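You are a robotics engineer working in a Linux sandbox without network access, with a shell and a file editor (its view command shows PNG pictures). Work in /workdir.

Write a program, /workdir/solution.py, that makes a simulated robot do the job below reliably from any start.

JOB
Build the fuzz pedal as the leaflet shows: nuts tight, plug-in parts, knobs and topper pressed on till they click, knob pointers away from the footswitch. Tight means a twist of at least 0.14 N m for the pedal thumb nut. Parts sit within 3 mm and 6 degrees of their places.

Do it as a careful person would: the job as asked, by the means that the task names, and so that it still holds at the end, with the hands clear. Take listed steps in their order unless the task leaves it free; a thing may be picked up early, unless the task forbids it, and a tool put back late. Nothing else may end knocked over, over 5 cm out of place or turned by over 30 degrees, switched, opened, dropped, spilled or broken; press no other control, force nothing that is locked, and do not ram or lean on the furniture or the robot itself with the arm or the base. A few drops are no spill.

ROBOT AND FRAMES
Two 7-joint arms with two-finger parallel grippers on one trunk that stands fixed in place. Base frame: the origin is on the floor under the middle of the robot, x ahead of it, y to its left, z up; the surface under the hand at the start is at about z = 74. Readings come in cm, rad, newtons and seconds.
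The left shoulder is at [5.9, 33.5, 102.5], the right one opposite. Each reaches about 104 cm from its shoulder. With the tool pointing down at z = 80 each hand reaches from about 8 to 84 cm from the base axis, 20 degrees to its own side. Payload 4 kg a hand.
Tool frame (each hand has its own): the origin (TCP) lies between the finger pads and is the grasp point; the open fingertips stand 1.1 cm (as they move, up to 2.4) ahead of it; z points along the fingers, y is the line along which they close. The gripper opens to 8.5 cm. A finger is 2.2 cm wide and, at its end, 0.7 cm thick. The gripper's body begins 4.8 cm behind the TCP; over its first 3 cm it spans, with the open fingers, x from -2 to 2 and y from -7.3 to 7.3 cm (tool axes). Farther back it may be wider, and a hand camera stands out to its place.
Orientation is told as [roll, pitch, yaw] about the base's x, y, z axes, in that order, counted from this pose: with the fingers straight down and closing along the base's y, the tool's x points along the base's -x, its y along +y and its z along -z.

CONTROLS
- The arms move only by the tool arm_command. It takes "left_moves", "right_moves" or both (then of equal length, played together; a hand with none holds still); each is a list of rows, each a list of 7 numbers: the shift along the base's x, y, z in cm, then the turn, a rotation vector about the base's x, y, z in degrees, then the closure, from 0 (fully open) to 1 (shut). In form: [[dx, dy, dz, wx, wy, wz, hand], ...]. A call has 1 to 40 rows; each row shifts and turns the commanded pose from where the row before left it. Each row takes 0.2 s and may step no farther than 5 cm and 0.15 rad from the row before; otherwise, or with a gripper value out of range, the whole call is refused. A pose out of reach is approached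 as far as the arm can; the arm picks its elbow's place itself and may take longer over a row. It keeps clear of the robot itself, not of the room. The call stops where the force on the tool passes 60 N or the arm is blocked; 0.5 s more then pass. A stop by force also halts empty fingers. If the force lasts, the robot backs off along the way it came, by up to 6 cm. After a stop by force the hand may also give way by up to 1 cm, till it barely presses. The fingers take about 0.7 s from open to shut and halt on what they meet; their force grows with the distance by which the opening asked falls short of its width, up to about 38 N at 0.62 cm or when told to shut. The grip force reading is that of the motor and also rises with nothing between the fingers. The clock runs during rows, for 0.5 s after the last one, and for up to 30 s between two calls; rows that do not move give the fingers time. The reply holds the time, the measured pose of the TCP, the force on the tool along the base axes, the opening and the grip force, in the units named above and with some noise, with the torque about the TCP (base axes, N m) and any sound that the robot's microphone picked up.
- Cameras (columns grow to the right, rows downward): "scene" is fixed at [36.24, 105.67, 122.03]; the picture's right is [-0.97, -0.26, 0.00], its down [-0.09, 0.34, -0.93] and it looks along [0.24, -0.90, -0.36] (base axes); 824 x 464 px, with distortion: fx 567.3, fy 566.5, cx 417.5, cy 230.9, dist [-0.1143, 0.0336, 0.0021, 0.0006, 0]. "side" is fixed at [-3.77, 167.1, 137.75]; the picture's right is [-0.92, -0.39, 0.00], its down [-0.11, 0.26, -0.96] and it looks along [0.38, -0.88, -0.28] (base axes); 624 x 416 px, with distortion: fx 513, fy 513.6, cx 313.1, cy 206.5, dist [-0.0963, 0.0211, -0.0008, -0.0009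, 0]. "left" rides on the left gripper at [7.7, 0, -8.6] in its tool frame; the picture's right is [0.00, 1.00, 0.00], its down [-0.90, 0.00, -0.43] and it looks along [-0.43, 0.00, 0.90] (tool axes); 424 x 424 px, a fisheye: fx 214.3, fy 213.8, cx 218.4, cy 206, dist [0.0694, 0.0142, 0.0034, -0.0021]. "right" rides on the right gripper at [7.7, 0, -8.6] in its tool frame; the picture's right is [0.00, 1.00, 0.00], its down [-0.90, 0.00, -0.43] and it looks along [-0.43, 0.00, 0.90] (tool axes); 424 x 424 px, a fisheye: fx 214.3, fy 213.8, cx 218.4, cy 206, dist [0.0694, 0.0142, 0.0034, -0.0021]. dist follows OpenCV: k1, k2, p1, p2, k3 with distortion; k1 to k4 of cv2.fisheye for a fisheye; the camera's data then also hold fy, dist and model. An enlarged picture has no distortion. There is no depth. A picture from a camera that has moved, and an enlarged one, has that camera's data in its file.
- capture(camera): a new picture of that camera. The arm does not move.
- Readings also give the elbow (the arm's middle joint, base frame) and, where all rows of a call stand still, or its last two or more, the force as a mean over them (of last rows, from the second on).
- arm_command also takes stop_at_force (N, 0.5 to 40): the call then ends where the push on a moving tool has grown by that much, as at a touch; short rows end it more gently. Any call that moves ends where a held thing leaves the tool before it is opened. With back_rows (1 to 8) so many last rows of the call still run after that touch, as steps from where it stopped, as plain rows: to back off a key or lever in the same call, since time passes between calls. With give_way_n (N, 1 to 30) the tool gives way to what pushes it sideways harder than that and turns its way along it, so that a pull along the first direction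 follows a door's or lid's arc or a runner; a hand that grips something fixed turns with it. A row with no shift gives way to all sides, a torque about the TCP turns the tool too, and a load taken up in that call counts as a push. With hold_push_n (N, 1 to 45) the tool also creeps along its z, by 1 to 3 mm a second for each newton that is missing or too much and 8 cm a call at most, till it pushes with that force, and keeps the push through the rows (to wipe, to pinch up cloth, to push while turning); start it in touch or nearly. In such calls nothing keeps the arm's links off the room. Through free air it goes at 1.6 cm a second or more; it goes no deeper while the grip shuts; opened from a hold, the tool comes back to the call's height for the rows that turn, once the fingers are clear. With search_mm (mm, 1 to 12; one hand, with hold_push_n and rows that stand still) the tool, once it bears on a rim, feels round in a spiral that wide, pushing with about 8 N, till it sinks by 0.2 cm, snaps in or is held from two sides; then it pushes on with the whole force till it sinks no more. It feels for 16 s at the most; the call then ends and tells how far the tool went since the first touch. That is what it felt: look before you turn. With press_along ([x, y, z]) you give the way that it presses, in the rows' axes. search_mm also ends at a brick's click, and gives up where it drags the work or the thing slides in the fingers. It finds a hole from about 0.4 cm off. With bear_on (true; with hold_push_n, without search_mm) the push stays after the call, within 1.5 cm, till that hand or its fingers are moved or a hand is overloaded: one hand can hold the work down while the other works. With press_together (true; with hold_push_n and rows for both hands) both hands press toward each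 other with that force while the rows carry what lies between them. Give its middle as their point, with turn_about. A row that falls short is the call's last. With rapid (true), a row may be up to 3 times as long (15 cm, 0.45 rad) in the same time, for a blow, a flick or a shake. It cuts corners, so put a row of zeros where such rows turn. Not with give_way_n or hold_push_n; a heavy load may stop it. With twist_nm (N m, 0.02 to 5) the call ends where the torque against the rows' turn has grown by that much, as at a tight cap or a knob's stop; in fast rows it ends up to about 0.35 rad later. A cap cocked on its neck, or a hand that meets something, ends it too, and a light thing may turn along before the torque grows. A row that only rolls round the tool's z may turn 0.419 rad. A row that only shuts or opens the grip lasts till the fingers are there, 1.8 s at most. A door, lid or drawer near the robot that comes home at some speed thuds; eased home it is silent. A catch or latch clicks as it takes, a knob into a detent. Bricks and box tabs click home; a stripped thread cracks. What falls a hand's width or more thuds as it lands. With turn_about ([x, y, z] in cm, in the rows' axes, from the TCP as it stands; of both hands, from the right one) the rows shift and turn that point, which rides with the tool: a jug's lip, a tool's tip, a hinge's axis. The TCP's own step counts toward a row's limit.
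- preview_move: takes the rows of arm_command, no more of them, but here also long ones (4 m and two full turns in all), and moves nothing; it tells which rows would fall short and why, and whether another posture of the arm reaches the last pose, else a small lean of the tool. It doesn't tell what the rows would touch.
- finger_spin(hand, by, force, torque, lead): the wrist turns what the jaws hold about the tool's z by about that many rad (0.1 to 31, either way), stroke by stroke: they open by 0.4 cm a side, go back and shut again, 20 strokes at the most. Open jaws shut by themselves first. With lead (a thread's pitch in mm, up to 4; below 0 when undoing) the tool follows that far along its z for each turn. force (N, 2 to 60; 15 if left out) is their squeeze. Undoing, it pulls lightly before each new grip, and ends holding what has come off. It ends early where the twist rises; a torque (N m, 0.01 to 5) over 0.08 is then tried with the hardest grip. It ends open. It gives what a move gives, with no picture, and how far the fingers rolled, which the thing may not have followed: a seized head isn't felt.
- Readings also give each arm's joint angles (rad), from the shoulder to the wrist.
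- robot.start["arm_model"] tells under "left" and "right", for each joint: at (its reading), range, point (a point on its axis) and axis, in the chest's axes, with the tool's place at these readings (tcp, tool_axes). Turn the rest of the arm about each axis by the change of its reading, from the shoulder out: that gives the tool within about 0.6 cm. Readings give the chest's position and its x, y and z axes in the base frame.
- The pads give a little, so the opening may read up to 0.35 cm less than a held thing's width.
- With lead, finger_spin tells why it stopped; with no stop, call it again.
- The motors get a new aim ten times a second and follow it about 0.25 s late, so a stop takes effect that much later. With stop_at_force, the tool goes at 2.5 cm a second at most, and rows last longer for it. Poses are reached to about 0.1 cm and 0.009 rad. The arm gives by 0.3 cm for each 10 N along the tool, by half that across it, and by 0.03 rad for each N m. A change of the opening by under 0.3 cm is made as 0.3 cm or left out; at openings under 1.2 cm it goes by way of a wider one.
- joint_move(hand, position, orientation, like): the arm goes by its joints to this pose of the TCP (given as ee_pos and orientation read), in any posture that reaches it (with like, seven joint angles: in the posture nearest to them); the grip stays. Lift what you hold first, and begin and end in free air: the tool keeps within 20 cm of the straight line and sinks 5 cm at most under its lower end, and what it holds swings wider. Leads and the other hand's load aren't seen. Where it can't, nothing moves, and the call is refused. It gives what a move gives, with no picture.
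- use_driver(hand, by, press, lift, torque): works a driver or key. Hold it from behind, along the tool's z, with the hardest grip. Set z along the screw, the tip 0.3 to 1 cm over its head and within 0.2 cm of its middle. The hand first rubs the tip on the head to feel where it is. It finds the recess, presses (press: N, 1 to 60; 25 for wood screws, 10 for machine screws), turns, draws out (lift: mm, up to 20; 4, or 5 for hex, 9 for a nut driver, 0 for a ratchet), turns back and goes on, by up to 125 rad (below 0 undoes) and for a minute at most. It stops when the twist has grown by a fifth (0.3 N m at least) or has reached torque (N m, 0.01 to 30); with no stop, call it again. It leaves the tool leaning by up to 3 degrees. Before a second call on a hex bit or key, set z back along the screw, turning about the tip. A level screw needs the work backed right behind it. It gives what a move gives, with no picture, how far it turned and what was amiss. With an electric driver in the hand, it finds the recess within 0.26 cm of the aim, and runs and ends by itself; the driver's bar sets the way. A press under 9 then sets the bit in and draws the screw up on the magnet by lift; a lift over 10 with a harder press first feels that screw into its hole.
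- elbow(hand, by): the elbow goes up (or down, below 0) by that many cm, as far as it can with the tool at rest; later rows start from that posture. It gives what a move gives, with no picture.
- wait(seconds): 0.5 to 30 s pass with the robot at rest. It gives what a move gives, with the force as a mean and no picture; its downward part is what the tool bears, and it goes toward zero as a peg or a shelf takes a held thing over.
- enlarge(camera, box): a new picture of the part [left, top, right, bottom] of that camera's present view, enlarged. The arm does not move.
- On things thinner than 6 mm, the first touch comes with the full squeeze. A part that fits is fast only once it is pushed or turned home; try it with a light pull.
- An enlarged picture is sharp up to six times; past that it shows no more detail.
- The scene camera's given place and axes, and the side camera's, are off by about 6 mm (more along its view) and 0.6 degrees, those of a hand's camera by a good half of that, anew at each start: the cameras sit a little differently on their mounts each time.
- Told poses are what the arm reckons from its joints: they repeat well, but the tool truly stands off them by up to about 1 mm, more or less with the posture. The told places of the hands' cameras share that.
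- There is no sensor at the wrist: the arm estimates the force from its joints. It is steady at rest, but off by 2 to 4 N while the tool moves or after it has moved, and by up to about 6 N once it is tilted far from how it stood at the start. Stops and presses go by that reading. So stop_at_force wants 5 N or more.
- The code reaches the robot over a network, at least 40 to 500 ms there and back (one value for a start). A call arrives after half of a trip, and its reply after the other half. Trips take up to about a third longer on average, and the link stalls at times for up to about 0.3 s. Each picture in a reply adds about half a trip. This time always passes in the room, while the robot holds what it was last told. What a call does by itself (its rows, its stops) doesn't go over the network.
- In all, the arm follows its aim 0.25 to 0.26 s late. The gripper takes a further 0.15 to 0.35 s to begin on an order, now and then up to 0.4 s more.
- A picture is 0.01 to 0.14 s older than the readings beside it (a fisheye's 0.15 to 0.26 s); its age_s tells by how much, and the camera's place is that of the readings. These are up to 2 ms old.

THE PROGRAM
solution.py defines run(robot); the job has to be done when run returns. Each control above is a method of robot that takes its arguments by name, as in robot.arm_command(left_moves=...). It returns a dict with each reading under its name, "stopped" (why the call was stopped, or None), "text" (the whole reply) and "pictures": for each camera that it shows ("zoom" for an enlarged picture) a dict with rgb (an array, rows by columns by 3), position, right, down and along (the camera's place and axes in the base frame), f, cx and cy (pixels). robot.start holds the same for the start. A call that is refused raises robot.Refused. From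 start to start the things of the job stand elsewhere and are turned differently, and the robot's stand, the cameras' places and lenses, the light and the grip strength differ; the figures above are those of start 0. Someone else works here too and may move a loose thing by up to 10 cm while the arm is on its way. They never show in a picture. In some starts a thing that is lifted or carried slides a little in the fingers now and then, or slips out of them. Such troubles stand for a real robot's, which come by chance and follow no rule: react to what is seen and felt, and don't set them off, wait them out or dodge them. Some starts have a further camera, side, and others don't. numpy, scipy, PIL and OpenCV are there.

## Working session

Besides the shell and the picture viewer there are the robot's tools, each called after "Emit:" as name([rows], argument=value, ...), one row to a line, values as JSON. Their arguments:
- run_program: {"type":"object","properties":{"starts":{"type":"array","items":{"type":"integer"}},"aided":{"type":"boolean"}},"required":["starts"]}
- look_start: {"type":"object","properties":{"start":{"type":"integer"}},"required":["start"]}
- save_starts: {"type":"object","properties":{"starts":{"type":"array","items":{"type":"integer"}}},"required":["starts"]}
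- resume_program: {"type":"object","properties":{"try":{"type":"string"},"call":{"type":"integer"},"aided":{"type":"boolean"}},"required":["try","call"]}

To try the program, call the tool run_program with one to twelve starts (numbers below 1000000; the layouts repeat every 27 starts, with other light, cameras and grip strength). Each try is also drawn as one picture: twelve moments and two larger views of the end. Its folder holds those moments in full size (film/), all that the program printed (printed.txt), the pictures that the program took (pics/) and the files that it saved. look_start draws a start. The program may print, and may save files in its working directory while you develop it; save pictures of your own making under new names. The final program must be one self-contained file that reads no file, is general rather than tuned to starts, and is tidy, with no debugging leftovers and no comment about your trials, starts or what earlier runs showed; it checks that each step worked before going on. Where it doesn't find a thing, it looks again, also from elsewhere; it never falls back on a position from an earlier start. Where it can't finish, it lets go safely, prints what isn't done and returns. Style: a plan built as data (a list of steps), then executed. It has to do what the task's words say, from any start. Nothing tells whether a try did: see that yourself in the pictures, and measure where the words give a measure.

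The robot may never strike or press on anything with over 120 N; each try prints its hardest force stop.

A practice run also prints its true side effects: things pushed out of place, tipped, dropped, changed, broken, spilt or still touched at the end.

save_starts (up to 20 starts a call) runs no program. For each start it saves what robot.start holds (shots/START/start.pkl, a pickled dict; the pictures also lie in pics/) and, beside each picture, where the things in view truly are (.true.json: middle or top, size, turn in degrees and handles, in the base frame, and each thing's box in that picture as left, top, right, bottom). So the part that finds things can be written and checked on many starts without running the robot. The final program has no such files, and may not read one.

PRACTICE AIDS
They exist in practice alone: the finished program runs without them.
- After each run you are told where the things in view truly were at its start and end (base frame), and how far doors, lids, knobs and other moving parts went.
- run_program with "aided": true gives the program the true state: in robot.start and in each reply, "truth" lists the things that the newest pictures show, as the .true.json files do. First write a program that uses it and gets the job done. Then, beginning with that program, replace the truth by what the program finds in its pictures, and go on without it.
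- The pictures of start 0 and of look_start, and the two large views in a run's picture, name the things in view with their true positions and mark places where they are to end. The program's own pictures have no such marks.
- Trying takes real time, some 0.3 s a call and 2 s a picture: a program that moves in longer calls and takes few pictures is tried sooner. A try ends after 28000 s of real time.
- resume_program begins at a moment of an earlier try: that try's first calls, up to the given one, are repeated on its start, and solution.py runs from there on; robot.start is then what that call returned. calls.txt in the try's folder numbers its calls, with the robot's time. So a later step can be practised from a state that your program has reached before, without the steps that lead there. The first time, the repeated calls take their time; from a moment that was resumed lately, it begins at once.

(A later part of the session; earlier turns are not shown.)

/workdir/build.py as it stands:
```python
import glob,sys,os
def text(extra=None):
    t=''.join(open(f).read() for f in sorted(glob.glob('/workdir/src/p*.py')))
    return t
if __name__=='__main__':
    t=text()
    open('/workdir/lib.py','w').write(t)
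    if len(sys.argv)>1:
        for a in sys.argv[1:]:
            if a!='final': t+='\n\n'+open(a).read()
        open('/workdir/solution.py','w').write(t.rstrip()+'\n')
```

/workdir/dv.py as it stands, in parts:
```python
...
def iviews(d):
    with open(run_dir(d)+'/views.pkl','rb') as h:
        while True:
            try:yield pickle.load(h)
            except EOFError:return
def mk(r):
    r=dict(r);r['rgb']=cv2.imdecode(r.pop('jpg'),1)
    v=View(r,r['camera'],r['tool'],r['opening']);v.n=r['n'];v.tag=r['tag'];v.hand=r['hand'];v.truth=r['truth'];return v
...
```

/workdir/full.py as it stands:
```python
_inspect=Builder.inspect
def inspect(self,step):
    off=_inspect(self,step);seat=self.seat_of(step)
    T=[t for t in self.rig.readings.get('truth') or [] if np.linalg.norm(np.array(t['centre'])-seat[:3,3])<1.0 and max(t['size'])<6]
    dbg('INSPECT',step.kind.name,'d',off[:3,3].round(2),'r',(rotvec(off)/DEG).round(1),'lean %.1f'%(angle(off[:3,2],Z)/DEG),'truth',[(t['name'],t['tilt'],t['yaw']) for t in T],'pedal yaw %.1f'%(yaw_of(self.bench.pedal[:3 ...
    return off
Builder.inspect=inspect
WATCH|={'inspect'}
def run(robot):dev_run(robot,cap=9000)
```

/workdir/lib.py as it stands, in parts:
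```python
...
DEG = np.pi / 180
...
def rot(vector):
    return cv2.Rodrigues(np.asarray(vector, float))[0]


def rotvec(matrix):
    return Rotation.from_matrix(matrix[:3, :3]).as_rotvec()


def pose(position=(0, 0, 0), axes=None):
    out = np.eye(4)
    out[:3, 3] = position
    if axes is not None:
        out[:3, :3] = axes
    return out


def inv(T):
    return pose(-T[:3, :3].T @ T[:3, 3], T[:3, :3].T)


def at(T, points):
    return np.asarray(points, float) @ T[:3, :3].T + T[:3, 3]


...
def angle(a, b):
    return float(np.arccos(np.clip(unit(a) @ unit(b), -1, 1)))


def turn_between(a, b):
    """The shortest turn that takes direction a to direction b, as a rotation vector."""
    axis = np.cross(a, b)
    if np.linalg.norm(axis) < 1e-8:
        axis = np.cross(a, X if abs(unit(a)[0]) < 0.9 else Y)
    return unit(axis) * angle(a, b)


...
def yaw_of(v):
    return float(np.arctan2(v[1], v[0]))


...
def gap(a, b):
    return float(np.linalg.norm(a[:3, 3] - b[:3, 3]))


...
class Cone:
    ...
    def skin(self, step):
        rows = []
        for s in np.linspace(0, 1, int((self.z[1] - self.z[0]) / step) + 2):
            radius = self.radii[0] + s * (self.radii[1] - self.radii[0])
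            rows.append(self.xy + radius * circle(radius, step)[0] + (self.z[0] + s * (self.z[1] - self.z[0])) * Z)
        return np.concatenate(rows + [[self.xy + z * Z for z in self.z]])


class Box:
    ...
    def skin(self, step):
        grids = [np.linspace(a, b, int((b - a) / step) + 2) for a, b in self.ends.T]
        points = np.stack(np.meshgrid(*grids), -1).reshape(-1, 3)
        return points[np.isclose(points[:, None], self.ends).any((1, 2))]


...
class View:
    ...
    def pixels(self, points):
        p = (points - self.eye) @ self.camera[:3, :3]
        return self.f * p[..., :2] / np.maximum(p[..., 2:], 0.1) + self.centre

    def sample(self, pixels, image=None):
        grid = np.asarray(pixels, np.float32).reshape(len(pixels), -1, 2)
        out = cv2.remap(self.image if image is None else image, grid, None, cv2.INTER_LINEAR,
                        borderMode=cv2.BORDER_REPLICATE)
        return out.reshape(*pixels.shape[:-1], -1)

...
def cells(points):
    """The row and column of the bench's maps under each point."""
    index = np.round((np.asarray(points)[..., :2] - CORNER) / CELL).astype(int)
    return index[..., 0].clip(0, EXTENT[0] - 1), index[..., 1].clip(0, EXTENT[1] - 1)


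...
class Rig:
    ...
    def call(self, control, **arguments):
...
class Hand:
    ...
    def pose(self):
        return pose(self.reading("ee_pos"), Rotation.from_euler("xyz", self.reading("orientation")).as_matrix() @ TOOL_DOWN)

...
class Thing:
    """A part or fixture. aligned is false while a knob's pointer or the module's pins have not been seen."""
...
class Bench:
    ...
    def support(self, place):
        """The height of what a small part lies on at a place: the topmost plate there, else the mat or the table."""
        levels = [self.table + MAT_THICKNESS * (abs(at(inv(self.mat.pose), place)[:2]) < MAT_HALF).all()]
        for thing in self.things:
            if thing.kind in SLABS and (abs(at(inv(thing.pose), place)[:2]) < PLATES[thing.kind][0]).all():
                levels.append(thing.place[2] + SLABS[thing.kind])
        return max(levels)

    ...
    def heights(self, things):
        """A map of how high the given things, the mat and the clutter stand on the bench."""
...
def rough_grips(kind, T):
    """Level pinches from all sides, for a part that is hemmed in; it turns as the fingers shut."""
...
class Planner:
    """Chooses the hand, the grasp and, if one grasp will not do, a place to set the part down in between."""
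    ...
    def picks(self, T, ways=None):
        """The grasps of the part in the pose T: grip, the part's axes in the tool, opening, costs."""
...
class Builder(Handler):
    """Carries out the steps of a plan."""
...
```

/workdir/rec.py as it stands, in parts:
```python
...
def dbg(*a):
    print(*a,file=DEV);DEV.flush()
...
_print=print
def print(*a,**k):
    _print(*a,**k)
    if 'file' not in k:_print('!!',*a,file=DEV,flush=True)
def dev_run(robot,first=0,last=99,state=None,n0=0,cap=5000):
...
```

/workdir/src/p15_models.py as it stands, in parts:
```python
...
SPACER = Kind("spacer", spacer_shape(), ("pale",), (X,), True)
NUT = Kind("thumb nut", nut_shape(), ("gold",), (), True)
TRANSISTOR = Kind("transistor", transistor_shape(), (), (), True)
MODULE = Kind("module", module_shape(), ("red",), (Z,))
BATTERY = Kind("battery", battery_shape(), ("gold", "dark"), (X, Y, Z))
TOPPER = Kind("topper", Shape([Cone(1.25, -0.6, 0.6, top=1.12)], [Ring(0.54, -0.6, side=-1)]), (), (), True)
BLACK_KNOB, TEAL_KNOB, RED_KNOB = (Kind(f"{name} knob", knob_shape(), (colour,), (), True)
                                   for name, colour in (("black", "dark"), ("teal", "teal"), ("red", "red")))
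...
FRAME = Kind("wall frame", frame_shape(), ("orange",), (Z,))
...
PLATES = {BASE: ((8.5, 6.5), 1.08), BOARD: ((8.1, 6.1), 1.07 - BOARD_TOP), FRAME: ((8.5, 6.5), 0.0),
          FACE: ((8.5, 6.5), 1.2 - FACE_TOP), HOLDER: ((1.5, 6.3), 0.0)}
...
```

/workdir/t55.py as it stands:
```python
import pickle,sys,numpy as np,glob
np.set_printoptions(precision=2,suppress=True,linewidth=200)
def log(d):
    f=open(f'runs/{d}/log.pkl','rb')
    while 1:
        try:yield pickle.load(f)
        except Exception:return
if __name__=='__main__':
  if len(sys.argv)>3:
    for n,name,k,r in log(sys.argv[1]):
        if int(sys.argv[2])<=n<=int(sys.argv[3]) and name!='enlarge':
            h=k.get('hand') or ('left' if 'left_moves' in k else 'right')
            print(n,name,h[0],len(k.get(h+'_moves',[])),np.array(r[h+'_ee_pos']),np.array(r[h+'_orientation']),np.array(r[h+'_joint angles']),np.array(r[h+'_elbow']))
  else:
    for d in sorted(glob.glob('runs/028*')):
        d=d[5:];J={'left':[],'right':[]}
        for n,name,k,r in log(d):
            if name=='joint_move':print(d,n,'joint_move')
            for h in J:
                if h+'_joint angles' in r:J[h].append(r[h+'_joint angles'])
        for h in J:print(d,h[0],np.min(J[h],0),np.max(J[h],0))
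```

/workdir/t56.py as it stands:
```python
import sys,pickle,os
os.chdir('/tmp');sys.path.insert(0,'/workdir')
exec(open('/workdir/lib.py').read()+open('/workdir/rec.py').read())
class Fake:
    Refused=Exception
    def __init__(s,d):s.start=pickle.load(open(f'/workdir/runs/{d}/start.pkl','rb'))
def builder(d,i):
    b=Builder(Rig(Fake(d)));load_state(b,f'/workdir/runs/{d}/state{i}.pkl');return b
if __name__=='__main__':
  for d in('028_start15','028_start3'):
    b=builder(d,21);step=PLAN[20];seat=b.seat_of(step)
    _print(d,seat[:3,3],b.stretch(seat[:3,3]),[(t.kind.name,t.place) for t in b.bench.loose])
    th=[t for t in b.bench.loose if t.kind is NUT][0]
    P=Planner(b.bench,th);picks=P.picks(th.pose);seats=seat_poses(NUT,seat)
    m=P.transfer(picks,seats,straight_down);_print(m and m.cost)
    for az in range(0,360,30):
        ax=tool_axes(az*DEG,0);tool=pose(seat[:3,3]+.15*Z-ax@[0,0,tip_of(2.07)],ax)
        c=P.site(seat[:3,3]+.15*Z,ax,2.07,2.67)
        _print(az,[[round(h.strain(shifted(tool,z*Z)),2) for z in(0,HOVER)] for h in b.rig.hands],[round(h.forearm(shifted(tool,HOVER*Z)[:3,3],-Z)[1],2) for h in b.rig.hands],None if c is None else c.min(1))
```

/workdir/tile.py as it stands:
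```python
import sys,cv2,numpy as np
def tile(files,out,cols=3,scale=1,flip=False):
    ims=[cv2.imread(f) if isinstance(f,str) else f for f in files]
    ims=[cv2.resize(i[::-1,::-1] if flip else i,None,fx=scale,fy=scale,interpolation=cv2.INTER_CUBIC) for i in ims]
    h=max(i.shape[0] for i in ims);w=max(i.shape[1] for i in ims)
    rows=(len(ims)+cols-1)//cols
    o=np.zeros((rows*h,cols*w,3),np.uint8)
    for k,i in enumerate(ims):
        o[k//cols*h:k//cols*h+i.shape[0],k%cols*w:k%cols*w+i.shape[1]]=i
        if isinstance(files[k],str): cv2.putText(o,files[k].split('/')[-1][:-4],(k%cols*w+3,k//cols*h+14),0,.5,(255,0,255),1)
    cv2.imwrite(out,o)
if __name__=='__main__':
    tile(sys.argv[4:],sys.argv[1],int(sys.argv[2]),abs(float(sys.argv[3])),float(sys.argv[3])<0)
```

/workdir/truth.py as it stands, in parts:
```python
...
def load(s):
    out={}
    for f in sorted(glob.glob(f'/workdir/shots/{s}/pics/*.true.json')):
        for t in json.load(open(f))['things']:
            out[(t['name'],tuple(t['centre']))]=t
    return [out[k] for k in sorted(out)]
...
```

```bash
cd /workdir; cat > t59.py <<'EOF'
from dv import *
out=[]
for d in('runs/028_start20','runs/029_start112'):
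    S=pickle.load(open(d+'/state2.pkl','rb'));P=S['pedal'];print(P[:3,3],yaw_of(P[:3,0])/DEG)
    V=[mk(r) for r in iviews(d) if r['tag']=='photograph' and r['n']<60]
    v=min(V,key=lambda v:np.linalg.norm(v.pixels(P[:3,3][None])-v.size/2))
    g=np.stack(np.meshgrid(np.linspace(10,-10,600),np.linspace(8,-8,480),[0],indexing='ij'),-1)[:,:,0]
    out.append(v.sample(v.pixels(at(P,g.reshape(-1,3)).reshape(600,480,3)),v.rgb)[...,::-1])
cv2.imwrite('pics/a.png',np.hstack(out))
EOF
python3 t59.py
```

```text
[69.264 -9.006 76.202] 5.81060915574224
[72.476  2.422 76.229] 0.058701730226031534
```

View /workdir/pics/a.png

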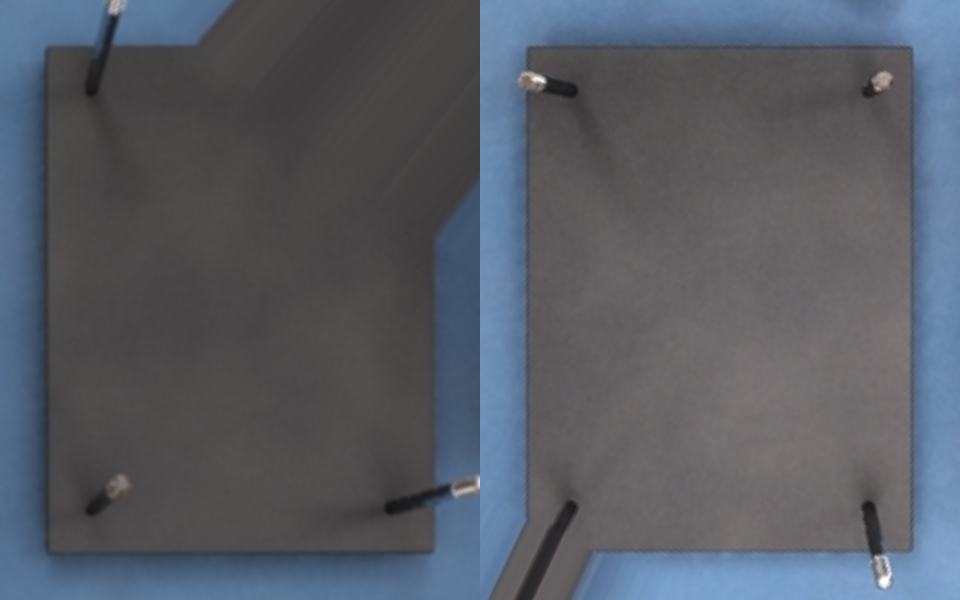

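View /workdir/runs/030_start20/pics/000_scene.png

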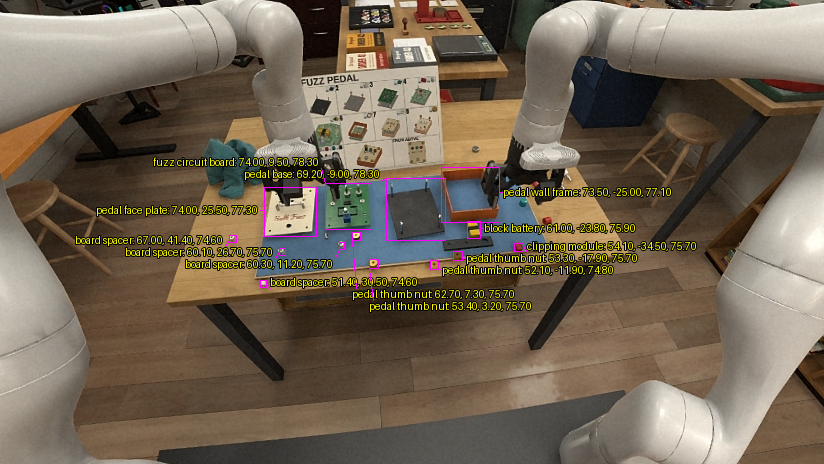

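```bash
cd /workdir; cat > t60.py <<'EOF'
from t56 import *
from t56 import _print
import time
rng=np.random.default_rng(int(sys.argv[1]))
def trial(b,kind,sampler,N):
    bench=b.bench;bench.loose=[t for t in bench.loose if t.kind in PLATES]
    chart=bench.heights(bench.things);fails=[];rough=0;n=0
    while n<N:
        xy=sampler();up=[Z,-Z,X,X][rng.integers(4)]
        if kind is TRANSISTOR:up=X
        axes=rot(rng.uniform(0,6.28)*Z)@rot(turn_between(up,Z))
        z=bench.support(np.array([*xy,0]));T=pose([*xy,z-(kind.shape.skin@axes.T)[:,2].min()],axes)
        under=chart[cells(at(T,kind.hull))]
        if under.max()>z+.15 or under.min()<z-.15:continue
        n+=1;th=Thing(kind,T);P=Planner(bench,th)
        if P.picks(T):continue
        if P.picks(T,rough_grips(kind,T)):rough+=1;continue
        fails.append((at(inv(bench.pedal),T[:3,3])[:2].round(1).tolist(),round(angle(T[:3,2],Z)/DEG),round(yaw_of(T[:3,2])/DEG)))
    _print(kind.name,'rough',rough,'fails',len(fails),'of',N,fails[:8],flush=True)
def ring(b,lo,hi):
    def f():
        while 1:
            p=rng.uniform(-1,1,2)*[8.5+hi,6.5+hi]
            if lo<max(abs(p)-[8.5,6.5])<hi:return at(b.bench.pedal,[*p,0])[:2]
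    return f
if sys.argv[1]=='0':
  b=builder('029_start112',22);_print('closed, around')
  for k in(NUT,RED_KNOB,TOPPER):trial(b,k,ring(b,0,3.5),25)
  _print('closed, on face')
  for k in(NUT,RED_KNOB,TOPPER):trial(b,k,ring(b,-9,0),25)
else:
  b=builder('029_start112',7);_print('open, around')
  for k in(TRANSISTOR,MODULE,BATTERY):trial(b,k,ring(b,0,3.5),25)
  _print('open, on board')
  for k in(TRANSISTOR,MODULE,BATTERY):trial(b,k,ring(b,-9,0),25)
  b=builder('029_start112',2);_print('in frame')
  F=[t for t in b.bench.loose if t.kind is FRAME][0]
  for k in(SPACER,TRANSISTOR,MODULE,BATTERY):trial(b,k,lambda:at(F.pose,[*(rng.uniform(-1,1,2)*[8,6]),0])[:2],25)
EOF
(timeout 560 python3 t60.py 0 > o1.txt 2>&1 &) ; timeout 560 python3 t60.py 1 > o2.txt 2>&1; sleep 5; cat o1.txt o2.txt
```

```text
closed, around
thumb nut rough 1 fails 2 of 25 [([10.9, -0.0], 90, -27), ([11.2, 1.2], 90, -87)]
red knob rough 1 fails 5 of 25 [([10.2, 5.0], 90, 130), ([9.8, 1.2], 90, 28), ([9.9, 5.3], 90, 149), ([11.4, 0.1], 180, 91), ([9.9, -0.5], 0, 0)]
topper rough 1 fails 1 of 25 [([11.0, 4.3], 180, 173)]
closed, on face
thumb nut rough 0 fails 1 of 25 [([2.8, 2.1], 180, -150)]
red knob rough 0 fails 0 of 25 []
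topper rough 0 fails 0 of 25 []
open, around
transistor rough 4 fails 6 of 25 [([1.2, -9.4], 90, 91), ([11.1, -7.0], 90, -6), ([9.5, -1.5], 90, -171), ([9.3, 3.2], 90, 97), ([10.6, -6.0], 90, 176), ([6.3, -9.5], 90, -19)]
module rough 3 fails 4 of 25 [([2.7, -9.3], 90, -113), ([6.1, -8.7], 90, -120), ([9.9, 0.3], 90, -71), ([10.2, 3.3], 90, -122)]
battery rough 2 fails 3 of 25 [([9.7, -8.0], 180, -16), ([6.0, -8.3], 90, -88), ([6.1, -8.4], 180, 90)]
open, on board
transistor rough 7 fails 8 of 25 [([6.2, -1.2], 90, -127), ([5.5, 1.5], 90, -47), ([-3.3, 1.7], 90, 112), ([7.2, -3.2], 90, -98), ([1.3, -1.8], 90, -139), ([2.1, 1.7], 90, 180), ([5.6, 3.0], 90, -114), ([5.1, 2.0], 90, -7)]
module rough 2 fails 6 of 25 [([5.5, 1.8], 0, 0), ([6.9, -2.9], 0, 0), ([6.2, -2.2], 180, 103), ([6.3, 1.9], 90, 8), ([5.5, 0.8], 90, -143), ([5.9, -2.8], 180, -108)]
battery rough 2 fails 2 of 25 [([6.3, 1.2], 180, 173), ([6.7, -1.1], 180, -178)]
in frame
spacer rough 0 fails 3 of 25 [([8.2, -12.4], 90, 35), ([-5.6, -22.2], 90, -97), ([8.0, -20.1], 90, -118)]
transistor rough 3 fails 2 of 25 [([4.5, -12.2], 90, 68), ([-3.7, -22.1], 90, -109)]
module rough 3 fails 2 of 25 [([7.8, -14.1], 180, -113), ([6.6, -22.0], 90, -126)]
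battery rough 0 fails 2 of 25 [([-4.4, -13.6], 90, 103), ([-4.5, -14.1], 180, -50)]
```

```bash
cd /workdir; cat > fi.py <<'EOF'
# dev only: opens the fingers on the way to practise the recovery
_follow=Hand.follow
_rng=np.random.default_rng(int.from_bytes(__import__('os').urandom(4),'little'));_DROPS={}
def follow(self,poses,rest=0,**o):
    poses=list(poses)
    if self.load and _s._getframe(1).f_code.co_name=='cross_to' and len(poses)>5 and gap(self.aim,poses[-1])>6:
        key=STEP[0]
        if not _DROPS.get(key) and _rng.random()<(P_BIG if self.burdened else P_SMALL):
            _DROPS[key]=1;k=int(_rng.integers(1,len(poses)-2));rows=[];prev=self.aim
            if k<34:
                for i,T in enumerate((poses+[poses[-1]]*4)[:k+5]):
                    rows.append([*map(float,T[:3,3]-prev[:3,3]),*map(float,rotvec(T[:3,:3]@prev[:3,:3].T)/DEG),self.closure if i<k else max(0.,1-(self.opening+2)/8.53)]);prev=T
                r=self.rig.call('arm_command',**{f'{self.name}_moves':rows});self.aim=self.pose if r['stopped'] else prev
                _follow(self,[self.aim],3)
                dbg('DROP',self.load.kind.name,'at',poses[k][:3,3],'row',k,'of',len(poses));_print('dropped on purpose:',self.load.kind.name)
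                return 'let fall for practice'
    return _follow(self,poses,rest,**o)
Hand.follow=follow
STEP=[None];_perform=Builder.perform
def perform(self,step,later):
    STEP[0]=len(later);return _perform(self,step,later)
Builder.perform=perform
P_BIG,P_SMALL=0.4,0.22
SKIP=(17,18,19,20,21)
def run(robot):dev_run(robot,cap=6600)
EOF
python3 build.py rec.py full.py fi.py
```

```text
(no output)
```

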